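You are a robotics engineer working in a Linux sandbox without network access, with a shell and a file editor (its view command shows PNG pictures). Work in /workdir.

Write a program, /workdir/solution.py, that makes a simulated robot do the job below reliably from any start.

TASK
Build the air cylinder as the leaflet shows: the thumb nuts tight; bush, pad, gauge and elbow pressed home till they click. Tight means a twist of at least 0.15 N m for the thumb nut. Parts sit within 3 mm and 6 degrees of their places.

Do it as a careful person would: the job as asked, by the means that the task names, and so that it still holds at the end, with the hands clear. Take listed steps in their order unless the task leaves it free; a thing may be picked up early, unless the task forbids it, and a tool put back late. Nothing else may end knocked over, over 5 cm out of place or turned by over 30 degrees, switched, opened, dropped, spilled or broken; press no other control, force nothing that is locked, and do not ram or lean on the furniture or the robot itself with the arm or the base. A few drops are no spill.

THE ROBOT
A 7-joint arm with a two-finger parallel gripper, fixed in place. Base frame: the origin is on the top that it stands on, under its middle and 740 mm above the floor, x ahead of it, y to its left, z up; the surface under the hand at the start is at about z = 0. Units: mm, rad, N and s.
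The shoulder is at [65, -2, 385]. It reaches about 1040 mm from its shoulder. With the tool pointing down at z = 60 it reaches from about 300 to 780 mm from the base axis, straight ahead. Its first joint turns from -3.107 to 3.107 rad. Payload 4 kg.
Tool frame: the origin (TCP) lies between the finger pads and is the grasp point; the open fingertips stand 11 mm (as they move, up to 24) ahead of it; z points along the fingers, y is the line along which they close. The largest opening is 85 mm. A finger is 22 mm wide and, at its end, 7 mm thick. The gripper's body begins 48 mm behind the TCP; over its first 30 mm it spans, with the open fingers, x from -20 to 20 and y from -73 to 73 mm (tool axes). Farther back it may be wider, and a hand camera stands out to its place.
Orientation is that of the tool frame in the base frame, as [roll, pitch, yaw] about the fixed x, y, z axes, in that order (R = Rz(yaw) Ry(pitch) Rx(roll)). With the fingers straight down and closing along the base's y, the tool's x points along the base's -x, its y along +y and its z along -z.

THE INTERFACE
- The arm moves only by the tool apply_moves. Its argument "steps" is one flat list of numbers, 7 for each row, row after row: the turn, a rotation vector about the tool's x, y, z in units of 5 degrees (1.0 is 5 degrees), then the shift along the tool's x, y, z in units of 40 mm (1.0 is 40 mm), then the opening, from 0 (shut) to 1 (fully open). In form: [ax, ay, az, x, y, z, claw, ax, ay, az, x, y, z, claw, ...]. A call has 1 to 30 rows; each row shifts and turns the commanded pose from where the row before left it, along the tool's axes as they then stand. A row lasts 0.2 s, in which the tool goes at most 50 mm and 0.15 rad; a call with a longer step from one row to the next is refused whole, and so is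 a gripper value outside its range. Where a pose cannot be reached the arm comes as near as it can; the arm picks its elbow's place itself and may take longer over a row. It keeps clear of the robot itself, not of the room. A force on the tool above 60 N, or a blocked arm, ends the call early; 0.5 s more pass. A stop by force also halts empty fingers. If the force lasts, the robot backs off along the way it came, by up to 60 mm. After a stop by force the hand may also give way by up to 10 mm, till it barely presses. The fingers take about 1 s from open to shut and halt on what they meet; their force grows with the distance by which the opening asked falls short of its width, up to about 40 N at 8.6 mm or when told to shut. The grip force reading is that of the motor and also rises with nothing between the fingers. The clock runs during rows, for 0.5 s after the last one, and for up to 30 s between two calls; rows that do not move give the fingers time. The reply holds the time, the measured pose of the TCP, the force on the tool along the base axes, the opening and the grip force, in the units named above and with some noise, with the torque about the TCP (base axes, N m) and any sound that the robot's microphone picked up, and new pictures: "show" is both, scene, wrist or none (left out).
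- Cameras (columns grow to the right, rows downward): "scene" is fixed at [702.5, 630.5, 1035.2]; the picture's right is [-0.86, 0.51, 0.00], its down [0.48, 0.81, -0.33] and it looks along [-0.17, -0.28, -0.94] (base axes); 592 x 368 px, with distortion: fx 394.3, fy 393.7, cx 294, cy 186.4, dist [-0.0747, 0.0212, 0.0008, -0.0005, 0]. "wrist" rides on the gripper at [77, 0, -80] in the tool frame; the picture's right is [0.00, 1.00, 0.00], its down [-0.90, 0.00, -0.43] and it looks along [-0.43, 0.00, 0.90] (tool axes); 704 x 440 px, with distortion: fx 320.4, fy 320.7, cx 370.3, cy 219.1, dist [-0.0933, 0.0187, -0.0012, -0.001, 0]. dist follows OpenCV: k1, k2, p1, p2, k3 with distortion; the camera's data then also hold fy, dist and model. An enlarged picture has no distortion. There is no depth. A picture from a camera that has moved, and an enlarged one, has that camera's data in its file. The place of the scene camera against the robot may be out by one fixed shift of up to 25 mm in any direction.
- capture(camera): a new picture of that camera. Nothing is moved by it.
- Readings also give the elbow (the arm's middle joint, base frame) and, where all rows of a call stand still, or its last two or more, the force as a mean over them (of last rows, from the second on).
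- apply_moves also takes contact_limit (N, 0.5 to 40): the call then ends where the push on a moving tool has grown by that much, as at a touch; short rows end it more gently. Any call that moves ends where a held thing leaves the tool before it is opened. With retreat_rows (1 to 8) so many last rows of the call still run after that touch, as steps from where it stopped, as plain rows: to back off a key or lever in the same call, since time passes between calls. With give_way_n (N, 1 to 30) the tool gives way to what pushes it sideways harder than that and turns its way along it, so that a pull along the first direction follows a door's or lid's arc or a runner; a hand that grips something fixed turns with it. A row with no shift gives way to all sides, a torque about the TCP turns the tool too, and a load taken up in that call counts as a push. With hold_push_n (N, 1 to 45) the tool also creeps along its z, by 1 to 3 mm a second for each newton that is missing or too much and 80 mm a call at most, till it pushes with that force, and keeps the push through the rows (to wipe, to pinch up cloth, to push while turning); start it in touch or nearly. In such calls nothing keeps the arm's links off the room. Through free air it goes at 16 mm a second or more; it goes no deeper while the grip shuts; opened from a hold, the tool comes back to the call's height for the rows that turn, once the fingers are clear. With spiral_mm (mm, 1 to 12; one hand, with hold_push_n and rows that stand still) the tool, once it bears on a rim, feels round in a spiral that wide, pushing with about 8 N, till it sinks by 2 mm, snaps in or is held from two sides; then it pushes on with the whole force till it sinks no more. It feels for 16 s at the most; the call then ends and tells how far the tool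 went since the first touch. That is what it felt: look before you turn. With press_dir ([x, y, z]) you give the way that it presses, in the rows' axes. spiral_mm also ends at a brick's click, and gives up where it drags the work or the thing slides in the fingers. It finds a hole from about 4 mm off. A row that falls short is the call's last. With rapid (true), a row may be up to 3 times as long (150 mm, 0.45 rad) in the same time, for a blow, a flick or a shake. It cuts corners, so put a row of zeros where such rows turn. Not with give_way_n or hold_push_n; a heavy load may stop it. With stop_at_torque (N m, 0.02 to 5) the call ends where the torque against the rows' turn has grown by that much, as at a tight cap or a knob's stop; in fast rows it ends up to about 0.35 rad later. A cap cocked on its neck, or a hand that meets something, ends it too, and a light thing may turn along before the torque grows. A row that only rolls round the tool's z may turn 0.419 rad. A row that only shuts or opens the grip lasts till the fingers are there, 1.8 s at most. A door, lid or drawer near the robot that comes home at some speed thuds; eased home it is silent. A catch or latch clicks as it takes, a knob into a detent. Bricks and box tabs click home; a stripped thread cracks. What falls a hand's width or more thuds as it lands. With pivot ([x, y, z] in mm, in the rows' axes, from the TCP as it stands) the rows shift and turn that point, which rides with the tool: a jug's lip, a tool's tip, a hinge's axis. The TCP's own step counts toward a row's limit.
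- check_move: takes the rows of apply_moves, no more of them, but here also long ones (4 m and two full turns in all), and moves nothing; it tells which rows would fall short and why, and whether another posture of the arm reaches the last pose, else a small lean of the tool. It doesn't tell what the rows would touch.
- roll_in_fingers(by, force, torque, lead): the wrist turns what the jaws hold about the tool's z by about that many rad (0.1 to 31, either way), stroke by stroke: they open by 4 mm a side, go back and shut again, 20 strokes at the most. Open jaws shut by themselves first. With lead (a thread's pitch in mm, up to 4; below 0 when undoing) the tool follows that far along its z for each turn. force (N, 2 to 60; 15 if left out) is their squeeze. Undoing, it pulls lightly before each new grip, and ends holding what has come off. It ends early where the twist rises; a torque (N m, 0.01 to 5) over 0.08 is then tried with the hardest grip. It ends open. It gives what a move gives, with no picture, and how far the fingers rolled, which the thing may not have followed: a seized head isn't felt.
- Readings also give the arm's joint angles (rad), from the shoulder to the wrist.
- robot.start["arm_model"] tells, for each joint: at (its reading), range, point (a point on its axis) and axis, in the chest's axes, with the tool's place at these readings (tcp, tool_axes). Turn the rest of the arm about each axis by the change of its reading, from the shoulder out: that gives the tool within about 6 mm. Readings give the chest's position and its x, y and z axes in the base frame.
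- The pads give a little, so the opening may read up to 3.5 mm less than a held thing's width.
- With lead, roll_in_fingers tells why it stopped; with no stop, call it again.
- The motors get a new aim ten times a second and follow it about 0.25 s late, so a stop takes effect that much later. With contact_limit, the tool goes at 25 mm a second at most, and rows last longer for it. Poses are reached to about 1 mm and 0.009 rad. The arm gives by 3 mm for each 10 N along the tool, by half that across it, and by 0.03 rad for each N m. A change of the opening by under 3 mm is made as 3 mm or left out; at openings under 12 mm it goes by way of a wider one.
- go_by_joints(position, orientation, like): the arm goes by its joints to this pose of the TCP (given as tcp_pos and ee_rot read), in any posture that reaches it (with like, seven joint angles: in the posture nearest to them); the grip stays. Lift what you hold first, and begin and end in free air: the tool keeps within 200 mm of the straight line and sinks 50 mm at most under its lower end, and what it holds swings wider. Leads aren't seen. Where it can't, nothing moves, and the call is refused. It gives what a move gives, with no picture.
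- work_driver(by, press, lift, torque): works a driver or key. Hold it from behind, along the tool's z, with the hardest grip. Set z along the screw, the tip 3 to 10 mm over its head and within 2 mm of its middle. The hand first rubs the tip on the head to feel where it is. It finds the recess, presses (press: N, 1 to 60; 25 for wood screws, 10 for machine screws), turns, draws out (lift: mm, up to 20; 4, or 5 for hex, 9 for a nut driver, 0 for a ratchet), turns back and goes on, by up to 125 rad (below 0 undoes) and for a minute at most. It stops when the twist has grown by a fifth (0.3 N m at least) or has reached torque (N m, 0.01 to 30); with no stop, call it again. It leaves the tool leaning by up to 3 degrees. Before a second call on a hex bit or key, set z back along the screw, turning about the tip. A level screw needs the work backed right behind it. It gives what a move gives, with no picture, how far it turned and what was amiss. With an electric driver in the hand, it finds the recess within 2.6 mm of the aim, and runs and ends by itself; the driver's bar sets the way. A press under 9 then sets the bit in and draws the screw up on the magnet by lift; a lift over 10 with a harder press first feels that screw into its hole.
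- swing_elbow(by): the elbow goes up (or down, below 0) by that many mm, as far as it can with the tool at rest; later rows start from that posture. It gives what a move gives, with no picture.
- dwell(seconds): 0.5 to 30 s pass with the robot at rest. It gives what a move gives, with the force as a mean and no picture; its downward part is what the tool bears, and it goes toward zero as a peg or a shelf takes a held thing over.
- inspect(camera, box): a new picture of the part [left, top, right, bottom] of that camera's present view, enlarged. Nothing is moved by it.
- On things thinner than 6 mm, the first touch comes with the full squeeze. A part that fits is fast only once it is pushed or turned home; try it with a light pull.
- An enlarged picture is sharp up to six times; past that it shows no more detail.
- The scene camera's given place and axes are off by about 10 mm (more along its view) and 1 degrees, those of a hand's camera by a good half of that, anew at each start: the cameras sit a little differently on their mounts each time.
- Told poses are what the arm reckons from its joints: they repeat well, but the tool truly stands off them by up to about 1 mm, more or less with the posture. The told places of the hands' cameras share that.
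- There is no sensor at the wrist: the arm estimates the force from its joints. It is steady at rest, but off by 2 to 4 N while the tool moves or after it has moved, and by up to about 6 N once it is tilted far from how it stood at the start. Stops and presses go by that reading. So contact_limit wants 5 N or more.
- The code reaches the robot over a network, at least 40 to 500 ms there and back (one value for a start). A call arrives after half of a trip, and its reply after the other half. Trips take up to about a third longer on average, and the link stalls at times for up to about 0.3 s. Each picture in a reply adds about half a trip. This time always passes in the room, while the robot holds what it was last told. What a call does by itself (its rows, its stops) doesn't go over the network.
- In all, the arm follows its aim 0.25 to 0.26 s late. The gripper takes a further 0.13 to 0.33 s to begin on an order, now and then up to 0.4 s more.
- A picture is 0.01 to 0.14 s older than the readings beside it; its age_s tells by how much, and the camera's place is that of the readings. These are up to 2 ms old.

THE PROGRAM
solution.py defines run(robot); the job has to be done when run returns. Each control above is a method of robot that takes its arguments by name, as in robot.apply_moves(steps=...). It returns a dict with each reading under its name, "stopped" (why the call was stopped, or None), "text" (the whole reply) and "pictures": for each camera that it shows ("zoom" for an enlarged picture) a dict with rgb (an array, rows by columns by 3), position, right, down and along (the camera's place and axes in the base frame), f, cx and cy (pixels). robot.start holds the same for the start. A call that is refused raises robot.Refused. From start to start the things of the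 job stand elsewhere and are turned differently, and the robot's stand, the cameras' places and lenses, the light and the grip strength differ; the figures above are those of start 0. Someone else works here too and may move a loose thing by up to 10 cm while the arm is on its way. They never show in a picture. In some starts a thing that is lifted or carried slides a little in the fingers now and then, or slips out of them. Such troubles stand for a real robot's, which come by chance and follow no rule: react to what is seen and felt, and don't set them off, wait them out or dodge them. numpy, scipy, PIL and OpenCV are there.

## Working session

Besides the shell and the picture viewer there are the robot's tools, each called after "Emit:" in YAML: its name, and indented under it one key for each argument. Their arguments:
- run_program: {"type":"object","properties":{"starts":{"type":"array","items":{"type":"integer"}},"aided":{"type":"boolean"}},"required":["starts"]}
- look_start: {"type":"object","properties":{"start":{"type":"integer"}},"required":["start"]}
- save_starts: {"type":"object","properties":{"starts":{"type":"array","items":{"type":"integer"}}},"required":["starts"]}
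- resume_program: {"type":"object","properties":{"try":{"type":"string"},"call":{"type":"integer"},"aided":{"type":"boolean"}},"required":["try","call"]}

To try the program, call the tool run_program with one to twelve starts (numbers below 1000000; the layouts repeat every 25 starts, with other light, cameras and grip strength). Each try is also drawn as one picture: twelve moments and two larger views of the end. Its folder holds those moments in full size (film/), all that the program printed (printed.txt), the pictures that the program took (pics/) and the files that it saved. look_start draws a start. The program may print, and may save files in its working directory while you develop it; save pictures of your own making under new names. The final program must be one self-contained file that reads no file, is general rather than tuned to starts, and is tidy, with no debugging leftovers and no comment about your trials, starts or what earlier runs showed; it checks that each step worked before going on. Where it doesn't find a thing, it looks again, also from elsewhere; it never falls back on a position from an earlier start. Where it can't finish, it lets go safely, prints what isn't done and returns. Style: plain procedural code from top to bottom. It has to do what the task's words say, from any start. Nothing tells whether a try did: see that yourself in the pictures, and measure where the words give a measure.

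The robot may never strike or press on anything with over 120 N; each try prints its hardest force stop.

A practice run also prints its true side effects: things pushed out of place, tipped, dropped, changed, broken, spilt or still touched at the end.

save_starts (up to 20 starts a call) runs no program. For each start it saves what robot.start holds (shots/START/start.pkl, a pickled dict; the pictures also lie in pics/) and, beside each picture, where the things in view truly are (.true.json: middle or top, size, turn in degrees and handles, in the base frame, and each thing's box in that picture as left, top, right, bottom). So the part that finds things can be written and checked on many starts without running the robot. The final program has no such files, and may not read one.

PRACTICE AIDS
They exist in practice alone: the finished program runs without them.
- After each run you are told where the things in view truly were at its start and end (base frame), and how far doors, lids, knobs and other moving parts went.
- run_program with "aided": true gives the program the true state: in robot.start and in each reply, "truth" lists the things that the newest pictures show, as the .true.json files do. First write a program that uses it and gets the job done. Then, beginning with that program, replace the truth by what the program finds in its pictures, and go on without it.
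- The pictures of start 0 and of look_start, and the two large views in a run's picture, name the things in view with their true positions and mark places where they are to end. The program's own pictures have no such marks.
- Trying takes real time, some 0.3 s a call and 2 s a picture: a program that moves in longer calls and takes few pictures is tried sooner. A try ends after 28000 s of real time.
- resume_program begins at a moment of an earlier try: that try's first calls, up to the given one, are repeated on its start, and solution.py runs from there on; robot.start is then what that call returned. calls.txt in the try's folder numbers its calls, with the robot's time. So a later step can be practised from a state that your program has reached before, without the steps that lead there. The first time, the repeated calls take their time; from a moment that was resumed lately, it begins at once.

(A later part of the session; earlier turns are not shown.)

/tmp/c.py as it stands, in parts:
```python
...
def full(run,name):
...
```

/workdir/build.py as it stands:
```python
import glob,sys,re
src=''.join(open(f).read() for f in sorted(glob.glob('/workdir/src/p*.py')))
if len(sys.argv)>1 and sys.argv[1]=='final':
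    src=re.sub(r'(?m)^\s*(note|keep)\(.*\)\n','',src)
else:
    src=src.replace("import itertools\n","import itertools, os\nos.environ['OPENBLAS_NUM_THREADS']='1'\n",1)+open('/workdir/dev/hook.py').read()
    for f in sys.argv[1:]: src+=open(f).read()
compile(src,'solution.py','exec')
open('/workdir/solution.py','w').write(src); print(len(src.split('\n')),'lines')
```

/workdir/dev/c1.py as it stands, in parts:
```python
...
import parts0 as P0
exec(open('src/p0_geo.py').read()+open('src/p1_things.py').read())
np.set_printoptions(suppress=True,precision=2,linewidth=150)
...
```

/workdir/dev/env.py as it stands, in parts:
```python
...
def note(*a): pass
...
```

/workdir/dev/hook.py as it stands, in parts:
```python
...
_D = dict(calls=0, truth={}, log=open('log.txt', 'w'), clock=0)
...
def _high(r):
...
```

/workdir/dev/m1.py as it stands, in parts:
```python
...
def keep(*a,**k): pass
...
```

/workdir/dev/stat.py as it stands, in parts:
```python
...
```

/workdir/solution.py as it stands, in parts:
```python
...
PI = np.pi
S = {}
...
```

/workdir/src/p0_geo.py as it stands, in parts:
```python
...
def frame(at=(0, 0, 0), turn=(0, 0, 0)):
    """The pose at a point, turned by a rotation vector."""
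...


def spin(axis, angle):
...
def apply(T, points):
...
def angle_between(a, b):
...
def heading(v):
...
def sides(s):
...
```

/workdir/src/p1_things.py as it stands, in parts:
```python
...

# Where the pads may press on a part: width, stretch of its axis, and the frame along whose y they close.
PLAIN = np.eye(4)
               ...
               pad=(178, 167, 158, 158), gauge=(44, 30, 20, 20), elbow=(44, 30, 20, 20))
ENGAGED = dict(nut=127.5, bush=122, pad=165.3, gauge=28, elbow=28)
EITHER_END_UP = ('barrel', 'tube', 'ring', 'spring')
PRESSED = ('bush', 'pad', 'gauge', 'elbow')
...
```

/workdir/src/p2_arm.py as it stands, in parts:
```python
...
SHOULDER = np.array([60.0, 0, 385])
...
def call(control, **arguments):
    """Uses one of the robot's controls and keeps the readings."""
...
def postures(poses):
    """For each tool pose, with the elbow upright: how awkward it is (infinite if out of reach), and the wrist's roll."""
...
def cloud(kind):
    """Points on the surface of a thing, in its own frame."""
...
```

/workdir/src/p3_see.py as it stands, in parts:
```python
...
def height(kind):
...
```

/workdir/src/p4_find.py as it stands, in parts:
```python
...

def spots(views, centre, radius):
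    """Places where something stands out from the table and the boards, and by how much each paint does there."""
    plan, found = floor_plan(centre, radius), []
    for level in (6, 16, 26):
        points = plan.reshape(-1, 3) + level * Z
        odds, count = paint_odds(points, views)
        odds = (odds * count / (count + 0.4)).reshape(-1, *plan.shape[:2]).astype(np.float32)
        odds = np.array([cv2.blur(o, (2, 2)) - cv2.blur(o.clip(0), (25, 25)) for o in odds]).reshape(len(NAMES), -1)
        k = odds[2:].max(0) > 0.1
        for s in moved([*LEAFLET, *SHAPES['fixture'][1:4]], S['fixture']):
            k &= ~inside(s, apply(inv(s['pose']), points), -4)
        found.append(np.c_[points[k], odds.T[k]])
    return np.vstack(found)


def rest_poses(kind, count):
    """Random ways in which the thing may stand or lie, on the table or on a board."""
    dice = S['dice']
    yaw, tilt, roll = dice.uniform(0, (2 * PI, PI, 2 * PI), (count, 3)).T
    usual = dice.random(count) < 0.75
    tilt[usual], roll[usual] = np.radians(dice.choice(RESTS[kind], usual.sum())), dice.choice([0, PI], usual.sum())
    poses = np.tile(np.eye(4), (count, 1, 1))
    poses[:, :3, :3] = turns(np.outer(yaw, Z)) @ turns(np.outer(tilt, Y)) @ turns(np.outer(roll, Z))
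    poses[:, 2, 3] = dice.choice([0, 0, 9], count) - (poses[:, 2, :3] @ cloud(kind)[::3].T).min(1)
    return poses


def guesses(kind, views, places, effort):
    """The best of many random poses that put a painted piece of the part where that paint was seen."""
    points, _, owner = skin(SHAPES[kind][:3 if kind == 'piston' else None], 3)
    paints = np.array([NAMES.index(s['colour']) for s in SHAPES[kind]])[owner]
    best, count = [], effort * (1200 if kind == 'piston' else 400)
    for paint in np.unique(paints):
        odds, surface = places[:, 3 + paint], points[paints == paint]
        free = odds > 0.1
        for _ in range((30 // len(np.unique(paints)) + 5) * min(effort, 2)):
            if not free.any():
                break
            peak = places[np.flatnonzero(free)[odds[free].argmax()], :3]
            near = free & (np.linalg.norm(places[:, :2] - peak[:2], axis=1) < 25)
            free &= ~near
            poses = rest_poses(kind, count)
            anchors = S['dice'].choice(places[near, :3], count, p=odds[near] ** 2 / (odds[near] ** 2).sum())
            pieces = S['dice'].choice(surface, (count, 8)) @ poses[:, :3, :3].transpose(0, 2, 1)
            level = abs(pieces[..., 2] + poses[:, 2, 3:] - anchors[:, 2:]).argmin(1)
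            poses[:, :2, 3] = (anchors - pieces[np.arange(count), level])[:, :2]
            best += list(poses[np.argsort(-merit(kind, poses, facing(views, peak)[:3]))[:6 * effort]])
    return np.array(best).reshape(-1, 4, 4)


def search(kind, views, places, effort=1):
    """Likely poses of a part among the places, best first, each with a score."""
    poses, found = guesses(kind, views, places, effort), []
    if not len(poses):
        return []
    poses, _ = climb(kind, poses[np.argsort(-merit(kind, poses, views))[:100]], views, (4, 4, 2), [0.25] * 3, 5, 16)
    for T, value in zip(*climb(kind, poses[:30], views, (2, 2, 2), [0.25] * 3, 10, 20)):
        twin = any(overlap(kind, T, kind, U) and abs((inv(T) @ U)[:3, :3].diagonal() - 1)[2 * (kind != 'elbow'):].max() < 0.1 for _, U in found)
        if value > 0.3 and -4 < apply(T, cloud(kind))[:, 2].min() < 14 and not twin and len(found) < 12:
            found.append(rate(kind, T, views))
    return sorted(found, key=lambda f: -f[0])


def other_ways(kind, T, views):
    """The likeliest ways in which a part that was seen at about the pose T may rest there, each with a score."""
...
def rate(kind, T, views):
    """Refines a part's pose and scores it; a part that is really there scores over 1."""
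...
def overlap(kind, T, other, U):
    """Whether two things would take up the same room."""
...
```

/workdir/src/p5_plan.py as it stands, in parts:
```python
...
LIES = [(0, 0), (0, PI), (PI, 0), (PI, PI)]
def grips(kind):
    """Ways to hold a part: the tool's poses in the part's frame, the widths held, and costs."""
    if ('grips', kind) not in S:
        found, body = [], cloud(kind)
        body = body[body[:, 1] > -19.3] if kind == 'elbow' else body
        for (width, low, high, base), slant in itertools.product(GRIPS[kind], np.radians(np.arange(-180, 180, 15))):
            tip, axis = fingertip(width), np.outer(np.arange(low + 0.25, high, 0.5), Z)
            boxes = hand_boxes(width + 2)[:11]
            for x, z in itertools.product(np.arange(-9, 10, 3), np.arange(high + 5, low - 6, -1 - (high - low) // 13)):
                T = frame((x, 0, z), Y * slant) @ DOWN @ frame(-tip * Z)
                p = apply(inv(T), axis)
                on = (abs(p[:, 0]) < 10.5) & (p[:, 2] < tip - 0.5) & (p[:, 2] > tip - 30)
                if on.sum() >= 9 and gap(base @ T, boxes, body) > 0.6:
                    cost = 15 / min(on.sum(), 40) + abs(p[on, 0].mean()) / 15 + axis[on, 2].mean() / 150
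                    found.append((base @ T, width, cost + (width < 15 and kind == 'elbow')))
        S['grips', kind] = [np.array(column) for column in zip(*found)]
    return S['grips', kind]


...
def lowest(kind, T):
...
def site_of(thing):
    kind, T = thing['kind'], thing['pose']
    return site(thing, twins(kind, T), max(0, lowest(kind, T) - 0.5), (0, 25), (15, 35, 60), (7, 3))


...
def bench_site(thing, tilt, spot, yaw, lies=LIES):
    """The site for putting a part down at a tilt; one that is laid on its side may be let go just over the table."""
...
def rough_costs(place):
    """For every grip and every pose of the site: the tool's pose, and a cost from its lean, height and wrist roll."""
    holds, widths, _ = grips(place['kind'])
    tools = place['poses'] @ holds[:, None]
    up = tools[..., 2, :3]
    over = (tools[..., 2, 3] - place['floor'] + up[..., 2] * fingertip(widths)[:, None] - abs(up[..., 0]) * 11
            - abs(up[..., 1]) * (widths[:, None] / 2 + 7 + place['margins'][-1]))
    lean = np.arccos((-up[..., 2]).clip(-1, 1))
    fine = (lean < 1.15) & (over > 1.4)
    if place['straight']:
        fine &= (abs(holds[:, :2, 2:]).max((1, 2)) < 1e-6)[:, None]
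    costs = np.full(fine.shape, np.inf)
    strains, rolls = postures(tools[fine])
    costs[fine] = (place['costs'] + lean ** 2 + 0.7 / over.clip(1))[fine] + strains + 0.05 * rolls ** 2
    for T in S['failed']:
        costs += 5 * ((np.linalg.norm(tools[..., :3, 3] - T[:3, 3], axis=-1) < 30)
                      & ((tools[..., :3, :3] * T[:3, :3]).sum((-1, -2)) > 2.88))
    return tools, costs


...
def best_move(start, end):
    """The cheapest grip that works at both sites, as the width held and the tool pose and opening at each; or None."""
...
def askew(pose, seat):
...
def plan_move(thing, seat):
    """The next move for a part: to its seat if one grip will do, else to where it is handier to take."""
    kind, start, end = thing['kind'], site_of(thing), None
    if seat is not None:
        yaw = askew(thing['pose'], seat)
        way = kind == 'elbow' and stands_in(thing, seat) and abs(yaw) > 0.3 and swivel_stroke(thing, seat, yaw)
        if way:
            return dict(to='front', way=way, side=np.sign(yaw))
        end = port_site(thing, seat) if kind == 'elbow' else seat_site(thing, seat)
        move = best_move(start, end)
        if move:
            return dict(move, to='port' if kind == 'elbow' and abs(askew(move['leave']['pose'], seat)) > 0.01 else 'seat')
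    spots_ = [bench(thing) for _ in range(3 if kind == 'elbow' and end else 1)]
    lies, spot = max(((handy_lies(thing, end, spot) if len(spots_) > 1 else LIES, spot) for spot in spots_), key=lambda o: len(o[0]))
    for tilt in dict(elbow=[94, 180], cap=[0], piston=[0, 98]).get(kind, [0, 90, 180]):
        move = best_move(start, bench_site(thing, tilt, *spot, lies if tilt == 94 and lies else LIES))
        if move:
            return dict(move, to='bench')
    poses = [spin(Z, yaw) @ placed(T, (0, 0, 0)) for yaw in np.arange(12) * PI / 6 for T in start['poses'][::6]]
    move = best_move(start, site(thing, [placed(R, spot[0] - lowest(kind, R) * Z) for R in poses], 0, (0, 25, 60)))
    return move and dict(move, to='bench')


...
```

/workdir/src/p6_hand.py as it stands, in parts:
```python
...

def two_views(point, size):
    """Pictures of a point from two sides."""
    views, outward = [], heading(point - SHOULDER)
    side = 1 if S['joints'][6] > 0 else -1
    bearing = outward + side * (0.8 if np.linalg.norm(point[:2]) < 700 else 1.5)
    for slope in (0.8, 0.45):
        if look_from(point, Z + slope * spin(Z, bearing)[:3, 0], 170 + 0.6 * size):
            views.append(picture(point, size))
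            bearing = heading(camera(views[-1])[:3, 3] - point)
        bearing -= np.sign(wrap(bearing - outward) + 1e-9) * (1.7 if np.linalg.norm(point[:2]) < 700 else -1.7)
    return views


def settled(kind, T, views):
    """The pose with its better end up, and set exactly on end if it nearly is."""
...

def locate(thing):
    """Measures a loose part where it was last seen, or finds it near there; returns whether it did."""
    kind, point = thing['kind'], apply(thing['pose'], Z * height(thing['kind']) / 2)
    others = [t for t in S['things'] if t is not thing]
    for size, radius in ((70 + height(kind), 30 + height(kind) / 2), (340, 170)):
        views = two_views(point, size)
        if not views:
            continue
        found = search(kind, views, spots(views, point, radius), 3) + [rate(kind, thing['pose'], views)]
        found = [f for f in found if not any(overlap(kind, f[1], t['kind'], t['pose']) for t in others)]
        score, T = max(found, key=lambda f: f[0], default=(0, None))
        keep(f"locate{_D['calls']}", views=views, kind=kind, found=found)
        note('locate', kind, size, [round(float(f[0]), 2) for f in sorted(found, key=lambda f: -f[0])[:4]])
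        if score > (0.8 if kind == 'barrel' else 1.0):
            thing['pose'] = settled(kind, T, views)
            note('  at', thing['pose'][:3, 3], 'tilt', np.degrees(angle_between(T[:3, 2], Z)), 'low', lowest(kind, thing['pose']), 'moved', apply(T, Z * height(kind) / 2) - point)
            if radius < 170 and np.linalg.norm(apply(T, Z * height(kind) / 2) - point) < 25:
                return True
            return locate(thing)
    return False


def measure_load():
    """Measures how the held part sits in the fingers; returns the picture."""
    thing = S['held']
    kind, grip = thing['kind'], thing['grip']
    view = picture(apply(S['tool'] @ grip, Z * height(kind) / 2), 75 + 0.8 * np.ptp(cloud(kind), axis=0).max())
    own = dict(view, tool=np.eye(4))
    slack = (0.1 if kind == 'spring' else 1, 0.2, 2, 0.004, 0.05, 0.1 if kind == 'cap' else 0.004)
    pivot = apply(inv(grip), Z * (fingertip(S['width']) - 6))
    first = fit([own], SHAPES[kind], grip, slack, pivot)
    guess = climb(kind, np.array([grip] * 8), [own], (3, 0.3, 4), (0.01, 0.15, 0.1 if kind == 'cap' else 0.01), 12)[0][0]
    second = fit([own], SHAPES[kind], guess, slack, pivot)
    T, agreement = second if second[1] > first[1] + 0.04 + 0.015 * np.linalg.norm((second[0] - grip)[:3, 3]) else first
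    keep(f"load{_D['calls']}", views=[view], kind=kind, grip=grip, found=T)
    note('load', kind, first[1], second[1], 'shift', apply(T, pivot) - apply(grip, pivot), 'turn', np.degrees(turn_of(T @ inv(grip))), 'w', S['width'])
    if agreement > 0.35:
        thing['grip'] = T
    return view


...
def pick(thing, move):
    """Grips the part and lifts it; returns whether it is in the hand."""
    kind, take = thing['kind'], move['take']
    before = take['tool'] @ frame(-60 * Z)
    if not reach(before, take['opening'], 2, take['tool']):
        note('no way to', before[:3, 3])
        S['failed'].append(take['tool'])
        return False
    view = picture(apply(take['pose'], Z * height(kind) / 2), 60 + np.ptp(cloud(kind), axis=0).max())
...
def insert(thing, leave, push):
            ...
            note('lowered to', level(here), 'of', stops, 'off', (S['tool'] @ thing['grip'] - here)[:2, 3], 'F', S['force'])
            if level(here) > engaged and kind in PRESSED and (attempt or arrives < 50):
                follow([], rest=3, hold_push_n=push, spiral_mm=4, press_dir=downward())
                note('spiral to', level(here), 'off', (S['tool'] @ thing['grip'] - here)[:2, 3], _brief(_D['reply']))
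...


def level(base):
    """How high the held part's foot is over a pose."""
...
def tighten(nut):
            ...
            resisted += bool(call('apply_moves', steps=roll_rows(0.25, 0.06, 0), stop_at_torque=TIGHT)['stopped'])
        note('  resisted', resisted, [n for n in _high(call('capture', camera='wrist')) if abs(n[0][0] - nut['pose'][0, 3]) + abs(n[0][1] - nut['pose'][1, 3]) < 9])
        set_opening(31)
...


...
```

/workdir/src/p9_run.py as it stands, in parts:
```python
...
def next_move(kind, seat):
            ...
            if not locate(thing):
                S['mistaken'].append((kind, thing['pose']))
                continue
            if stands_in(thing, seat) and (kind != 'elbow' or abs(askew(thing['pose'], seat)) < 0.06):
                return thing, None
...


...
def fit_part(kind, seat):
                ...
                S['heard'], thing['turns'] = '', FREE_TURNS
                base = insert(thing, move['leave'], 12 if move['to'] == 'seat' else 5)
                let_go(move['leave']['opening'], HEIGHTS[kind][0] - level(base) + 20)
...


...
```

```bash
cd /workdir && python3 - <<'EOF'
import re
def sub(f, a, b, n=1):
    s=open(f).read(); assert s.count(a)>=1, (f,a); open(f,'w').write(s.replace(a,b,n))
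# 1 + 3: locate
sub('src/p6_hand.py', '''def two_views(point, size):
    """Pictures of a point from two sides."""
    views, outward = [], heading(point - SHOULDER)
    side = 1 if S['joints'][6] > 0 else -1
    bearing = outward + side * (0.8 if np.linalg.norm(point[:2]) < 700 else 1.5)
''', '''def two_views(point, size, skew=0.0):
    """Pictures of a point from two sides."""
    views, outward = [], heading(point - SHOULDER)
    side = 1 if S['joints'][6] > 0 else -1
    bearing = outward + side * (skew + (0.8 if np.linalg.norm(point[:2]) < 700 else 1.5))
''')
s=open('src/p6_hand.py').read()
a=s.index('def locate(thing):'); b=s.index('def measure_load():')
s=s[:a]+'''def best_pose(thing, views, point, radius, floors=(0,)):
    """The score and pose that suit a part best within a radius of a point, on any of the floors."""
    kind, others = thing['kind'], [t for t in S['things'] if t is not thing]
    found = [rate(kind, thing['pose'], views)]
    for floor in floors:
        found += search(kind, views, spots(views, point, radius, floor), 3, floor)
    found = [f for f in found if not any(overlap(kind, f[1], t['kind'], t['pose']) for t in others)]
    score, T = max(found, key=lambda f: f[0], default=(0, None))
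    keep(f"locate{_D['calls']}", views=views, kind=kind, found=found)
    note('locate', kind, radius, [round(float(f[0]), 2) for f in sorted(found, key=lambda f: -f[0])[:4]])
    return max([(score, T), *other_ways(kind, T, views)], key=lambda f: f[0]) if score > 0.6 else (score, T)


def locate(thing):
    """Measures a loose part where it was last seen, or finds it near there or on the fixture; returns whether it did."""
    kind, last = thing['kind'], apply(thing['pose'], Z * height(thing['kind']) / 2)
    least, sure = SCORES.get(kind, (1.0, 1.4))
    looks = [(last, 70 + height(kind), 30 + height(kind) / 2, [0]), (last * (1, 1, 0), 340, 170, [0])]
    if np.linalg.norm((last - S['fixture'][:3, 3])[:2]) < 250:
        looks.append((apply(S['fixture'], 70 * Z), 240, 100, [floor for floor in (30, 50, 116) if floor <= level_built()]))
    for point, size, radius, floors in looks:
        views = two_views(point, size)
        score, T = best_pose(thing, views, point, radius, floors) if views else (0, None)
        if point is last and 0.8 * least < score < sure:
            views += two_views(point, size, 0.9)
            score, T = best_pose(thing, views, point, radius)
        if score > least:
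            thing['pose'] = settled(kind, T, views)
            note('  at', score, thing['pose'][:3, 3], 'tilt', np.degrees(angle_between(T[:3, 2], Z)), 'low', lowest(kind, thing['pose']), 'moved', apply(T, Z * height(kind) / 2) - point)
            return point is last and np.linalg.norm(apply(T, Z * height(kind) / 2) - last) < 25 or locate(thing)
    return False


'''+s[b:]
s=s.replace("[floor for floor in (30, 50, 116) if floor <= level_built()]","[30, 116]")
open('src/p6_hand.py','w').write(s)
sub('src/p1_things.py', '''# Where the pads may press''', '''# The scores from which a part counts as seen, and as seen beyond doubt, where they are not 1.0 and 1.4.
SCORES = dict(barrel=(0.8, 0.85), piston=(1.0, 1.15), spring=(1.0, 1.05), elbow=(1.0, 1.25))

# Where the pads may press''')
sub('src/p1_things.py','nut=127.5','nut=123.6')
# floors
sub('src/p4_find.py','def spots(views, centre, radius):','def spots(views, centre, radius, floor=0):')
sub('src/p4_find.py','points = plan.reshape(-1, 3) + level * Z\n        odds, count','points = plan.reshape(-1, 3) + (floor + level) * Z\n        odds, count')
sub('src/p4_find.py','''def rest_poses(kind, count):
    """Random ways in which the thing may stand or lie, on the table or on a board."""''','''def rest_poses(kind, count, floor):
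    """Random ways in which the thing may stand or lie, on a floor or on a board."""''')
sub('src/p4_find.py','poses[:, 2, 3] = dice.choice([0, 0, 9], count) -','poses[:, 2, 3] = (floor or dice.choice([0, 0, 9], count)) -')
sub('src/p4_find.py','def guesses(kind, views, places, effort):','def guesses(kind, views, places, effort, floor):')
sub('src/p4_find.py','rest_poses(kind, count)\n','rest_poses(kind, count, floor)\n')
sub('src/p4_find.py','def search(kind, views, places, effort=1):','def search(kind, views, places, effort=1, floor=0):')
sub('src/p4_find.py','guesses(kind, views, places, effort), []','guesses(kind, views, places, effort, floor), []')
sub('src/p4_find.py','-4 < apply(T, cloud(kind))[:, 2].min() < 14','-4 < lowest(kind, T) - floor < 14')
sub('src/p9_run.py','''                S['mistaken'].append((kind, thing['pose']))
''','''                S['mistaken'].append((kind, thing['pose']))
                S['things'] = [t for t in S['things'] if t is not thing]
''')
# 2: nut spiral
sub('src/p6_hand.py',"if level(here) > engaged and kind in PRESSED and (attempt or arrives < 50):","if level(here) > engaged and kind in ENGAGED and (attempt or kind in ('nut', 'gauge', 'elbow')):")
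sub('src/p6_hand.py',"spiral_mm=4,","spiral_mm=2.5 if kind == 'nut' else 4,")
sub('src/p9_run.py',"12 if move['to'] == 'seat' else 5)","12 if move['to'] == 'seat' and kind != 'nut' else 5)")
# 4: elbow grips
sub('src/p5_plan.py','''                    found.append((base @ T, width, cost + (width < 15 and kind == 'elbow')))
''','''                    found += [(base @ T @ spin(Z, a), width, cost + (width < 15 and kind == 'elbow'))
                              for a in ((0, PI) if kind == 'elbow' else (0,))]
''')
sub('src/p5_plan.py','''    for tilt in dict(elbow=[94, 180], cap=[0], piston=[0, 98]).get(kind, [0, 90, 180]):
        move = best_move(start, bench_site(thing, tilt, *spot, lies if tilt == 94 and lies else LIES))
''','''    tilts = dict(elbow=[180, 94], cap=[0], piston=[0, 98]).get(kind, [0, 90, 180])
    for tilt, ways in [(94, lies)] * bool(kind == 'elbow' and lies) + [(tilt, LIES) for tilt in tilts]:
        move = best_move(start, bench_site(thing, tilt, *spot, ways))
''')
# 5: approach postures
sub('src/p5_plan.py','''    costs[fine] = (place['costs'] + lean ** 2 + 0.7 / over.clip(1))[fine] + strains + 0.05 * rolls ** 2
    for T in S['failed']:
        costs += 5 * ((np.linalg.norm(tools[..., :3, 3] - T[:3, 3], axis=-1) < 30)
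                      & ((tools[..., :3, :3] * T[:3, :3]).sum((-1, -2)) > 2.88))
    return tools, costs
''','''    strains = np.maximum(strains, postures(frame(place['rises'][-2] * Z) @ tools[fine])[0])
    if place['backs']:
        near, far = (postures(tools[fine] @ frame(-back * Z))[0] for back in place['backs'][1:])
        strains = np.maximum(strains, near) + np.isinf(far)
    costs[fine] = (place['costs'] + lean ** 2 + 0.7 / over.clip(1))[fine] + strains + 0.05 * rolls ** 2
    failures = sum((np.linalg.norm(tools[..., :3, 3] - T[:3, 3], axis=-1) < 30)
                   & ((tools[..., :3, :3] * T[:3, :3]).sum((-1, -2)) > 2.88) for T in S['failed'])
    return tools, costs + np.where(failures > 2, np.inf, 5 * failures)
''')
sub('src/p5_plan.py',"0.5), (0, 25), (15, 35, 60)","0.5), (0, 12, 25), (15, 35, 60)")
sub('src/p6_hand.py',"""    before = take['tool'] @ frame(-60 * Z)
""","""    before = min((take['tool'] @ frame(-back * Z) for back in (60, 35)), key=lambda T: np.isinf(postures(T)[0][0]))
""")
sub('src/p6_hand.py',"""        note('  resisted', resisted, [n for n in _high(call('capture', camera='wrist')) if abs(n[0][0] - nut['pose'][0, 3]) + abs(n[0][1] - nut['pose'][1, 3]) < 9])""","""        note('  resisted', resisted)""")
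EOF
cat > /tmp/c3.py <<'EOF'
__name__='x'
exec(open('/tmp/c.py').read())
for run,name in (('035_start18','locate944'),('035_start14','locate956'),('035_start15','locate821')):
    S.pop('yaws',None)
    th,seat=full(run,name); t=time.time()
    m=plan_move(th,seat); T=m['take']['tool']
    print(run,m['to'],m['cost'],m['width'],np.degrees([angle_between(m[k]['tool'][:3,2],-Z) for k in ('take','leave')]),np.degrees(angle_between(m['leave']['pose'][:3,2],Z)),np.degrees(askew(m['leave']['pose'],seat)),postures([T,T@frame(-35*Z),T@frame(-60*Z)]),time.time()-t)
EOF
python3 /tmp/c3.py; python3 dev/stat.py 035 | cut -c1-170
```

```text
035_start18 bench 5.565750161566211 10.0 [59.75 30.  ] 179.99988540334746 55.960695005073745 (array([0., 0., 0.]), array([2.4 , 2.36, 2.32])) 8.44045639038086
035_start14 bench 1.9503628043236438 37.0 [4.15 4.  ] 93.99999999999199 -113.87864963150928 (array([0., 0., 0.]), array([2.58, 2.59, 2.6 ])) 1.6236214637756348
035_start15 bench 3.3147539435153446 37.0 [30.   30.24] 93.99999999999199 161.14184432714993 (array([0., 0., 0.]), array([-0.69, -0.3 , -0.11])) 2.3969130516052246
check barrel 10 med 1.36 low 1.27(035:12@100) 1.28(035:15@104) 1.34(035:5@146) 1.35(035:18@82)
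check bush 8 med 1.28 low 1.22(035:24@735) 1.24(035:12@781) 1.25(035:18@789) 1.26(035:14@864)
check cap 10 med 1.78 low 1.62(035:15@236) 1.63(035:12@237) 1.7(035:24@238) 1.75(035:6@233)
check elbow 11 med 1.65 low 1.58(035:6@1021) 1.6(035:12@953) 1.6(035:12@965) 1.62(035:6@1033)
check gauge 8 med 1.77 low 1.71(035:15@817) 1.72(035:14@931) 1.73(035:24@819) 1.77(035:6@918)
check nut 33 med 1.72 low 1.61(035:7@462) 1.62(035:12@282) 1.64(035:12@419) 1.64(035:14@518)
check pad 8 med 1.66 low 1.6(035:24@783) 1.61(035:6@884) 1.62(035:14@897) 1.64(035:15@780)
check piston 10 med 1.23 low 1.14(035:15@131) 1.17(035:6@127) 1.18(035:5@174) 1.19(035:24@107)
check ring 10 med 1.12 low 1.07(035:16@184) 1.08(035:12@183) 1.1(035:14@218) 1.1(035:5@222)
check spring 10 med 1.0 low 0.91(035:24@211) 0.94(035:14@244) 0.94(035:16@209) 0.95(035:6@205)
check tube 10 med 0.8 low 0.66(035:12@155) 0.76(035:24@134) 0.77(035:18@155) 0.78(035:14@193)
load barrel 20 med 0.73 low 0.66(035:15@89) 0.67(035:12@89) 0.67(035:14@72) 0.67(035:24@70)
load bush 14 med 0.87 low 0.82(035:12@737) 0.83(035:12@715) 0.83(035:14@844) 0.84(035:7@1028)
load cap 20 med 0.81 low 0.74(035:24@227) 0.75(035:24@224) 0.76(035:12@222) 0.76(035:12@226)
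load elbow 27 med 0.84 low 0.62(035:6@992) 0.72(035:12@941) 0.74(035:12@867) 0.79(035:16@991)
load gauge 8 med 0.76 low 0.66(035:12@833) 0.69(035:6@901) 0.71(035:14@914) 0.75(035:24@800)
load nut 71 med 0.88 low 0.44(035:6@351) 0.47(035:16@444) 0.61(035:21@323) 0.7(035:18@425)
load pad 8 med 0.8 low 0.72(035:12@797) 0.74(035:24@764) 0.76(035:15@763) 0.79(035:18@805)
load piston 29 med 0.63 low 0.49(035:21@96) 0.52(035:14@96) 0.55(035:18@115) 0.58(035:18@119)
load ring 11 med 0.85 low 0.76(035:18@171) 0.79(035:12@172) 0.79(035:24@151) 0.81(035:6@170)
load spring 11 med 0.76 low 0.73(035:12@199) 0.73(035:15@197) 0.75(035:24@200) 0.75(035:5@238)
load tube 10 med 0.83 low 0.76(035:12@144) 0.78(035:14@182) 0.8(035:18@145) 0.81(035:5@189)
locate barrel 12 med 1.18 low 0.95(035:24@59) 1.04(035:7@67) 1.07(035:7@55) 1.13(035:7@61)
locate bush 14 med 1.67 low 1.49(035:12@727) 1.52(035:12@702) 1.55(035:16@804) 1.58(035:16@829)
locate cap 10 med 1.82 low 1.71(035:5@253) 1.75(035:18@209) 1.76(035:24@215) 1.79(035:15@212)
locate elbow 63 med 1.6 low 1.38(035:6@1005) 1.4(035:15@833) 1.42(035:15@869) 1.43(035:15@857)
locate gauge 8 med 1.9 low 1.8(035:15@784) 1.82(035:7@1083) 1.85(035:6@888) 1.87(035:24@787)
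locate nut 90 med 1.84 low 0.78(035:21@341) 0.9(035:14@288) 1.07(035:6@342) 1.1(035:6@329)
locate pad 10 med 1.74 low 1.53(035:24@750) 1.58(035:6@854) 1.62(035:12@785) 1.68(035:7@1050)
locate piston 19 med 1.46 low 1.22(035:21@107) 1.28(035:7@95) 1.3(035:7@115) 1.33(035:14@86)
locate ring 13 med 1.96 low 1.66(035:7@201) 1.79(035:14@197) 1.88(035:18@159) 1.94(035:6@158)
locate spring 11 med 1.67 low 1.08(035:24@166) 1.16(035:24@187) 1.6(035:18@186) 1.61(035:12@187)
locate tube 16 med 1.9 low 1.69(035:14@166) 1.76(035:21@165) 1.78(035:21@156) 1.8(035:21@174)
pick barrel 10 med 1.26 low 0.96(035:24@61) 0.97(035:6@78) 1.06(035:15@81) 1.07(035:12@78)
pick bush 13 med 1.48 low 1.34(035:12@751) 1.41(035:12@729) 1.41(035:14@834) 1.44(035:7@1020)
pick cap 10 med 1.63 low 1.44(035:12@215) 1.58(035:18@211) 1.59(035:14@250) 1.6(035:21@272)
pick elbow 29 med 1.5 low 1.35(035:18@886) 1.35(035:6@982) 1.39(035:24@844) 1.39(035:6@964)
pick gauge 8 med 1.71 low 1.52(035:15@786) 1.58(035:14@903) 1.58(035:24@789) 1.62(035:12@819)
pick nut 80 med 1.7 low 0.43(035:6@333) 0.89(035:5@88) 0.9(035:6@344) 1.02(035:16@436)
pick pad 9 med 1.62 low 1.19(035:12@787) 1.54(035:6@856) 1.57(035:24@741) 1.58(035:15@753)
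pick piston 19 med 1.28 low 1.09(035:14@107) 1.14(035:7@97) 1.15(035:14@88) 1.17(035:18@88)
pick ring 12 med 1.74 low 1.35(035:12@162) 1.63(035:21@217) 1.64(035:7@207) 1.66(035:7@188)
pick spring 11 med 1.59 low 0.93(035:24@189) 0.94(035:24@168) 1.48(035:16@190) 1.54(035:14@224)
pick tube 13 med 1.64 low 1.49(035:14@172) 1.51(035:18@136) 1.56(035:21@192) 1.62(035:7@165)
```

```bash
cd /workdir && tail -qn1 runs/035*/log.txt; for k in 3 5 8 9 18 19 21 14 15; do ONLY=elbow timeout 300 python3 dev/h2.py $k; done
```

```text
[965 1864s] end real 2646.12 cpu 147.99
[1030 2200s] end real 3026.48 cpu 224.91
[901 2195s] end real 3067.22 cpu 208.72
[1012 1972s] end real 2728.36 cpu 117.96
[1115 2183s] end real 2968.33 cpu 134.23
[665 1205s] end real 1642.90 cpu 163.58
[903 1880s] end real 2638.67 cpu 109.51
[755 1399s] end real 1905.61 cpu 160.72
[1033 2112s] end real 2865.94 cpu 129.07
[1198 2686s] end real 3841.23 cpu 129.39
3 10s elbow 30>56B94:4.1 64>30P-30:6.4 SW17(-4) 15>15:2.2 yaws [-30. 180.]
5 13s elbow 15>15B180:2.7 45>41B94:3.8 64>30P-30:6.3 SW17(-4) 15>15:2.2 yaws [-30. 180.]
8 9s elbow 10>11B94:2.6 64>30P-30:6.3 SW17(-4) 15>15:2.2 yaws [-30. 180.]
9 10s elbow 45>41B94:3.7 64>30P-30:6.3 SW17(-4) 15>15:2.2 yaws [-30. 180.]
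18 16s elbow DRAG[-26  36]@43 60>60B94:6.6 41>45B180:3.7 45>41B94:3.8 34>60P105:6.5 SW9(4) 0>0:2.4 yaws [-30. 180.]
19 14s elbow 32>32B95:5.0 39>60B180:4.8 45>41B94:3.8 34>60P105:6.5 SW9(4) 0>0:2.4 yaws [-30. 180.]
21 9s elbow 29>41B94:3.2 64>30P-30:6.4 SW17(-4) 15>15:2.2 yaws [-30. 180.]
14 10s elbow 8>4B94:1.7 64>30P-30:6.3 SW17(-4) 15>15:2.2 yaws [-30. 180.]
15 9s elbow 28>34B94:4.6 34>60P-15:6.6 0>0:3.2 yaws [-15. 120.]
```

```bash
cd /workdir && python3 build.py
(nohup sh -c 'for i in $(seq 1 200); do free -m | sed -n 2p; sleep 20; done' > /tmp/mem.log 2>&1 &)
```

```text
2057 lines
```

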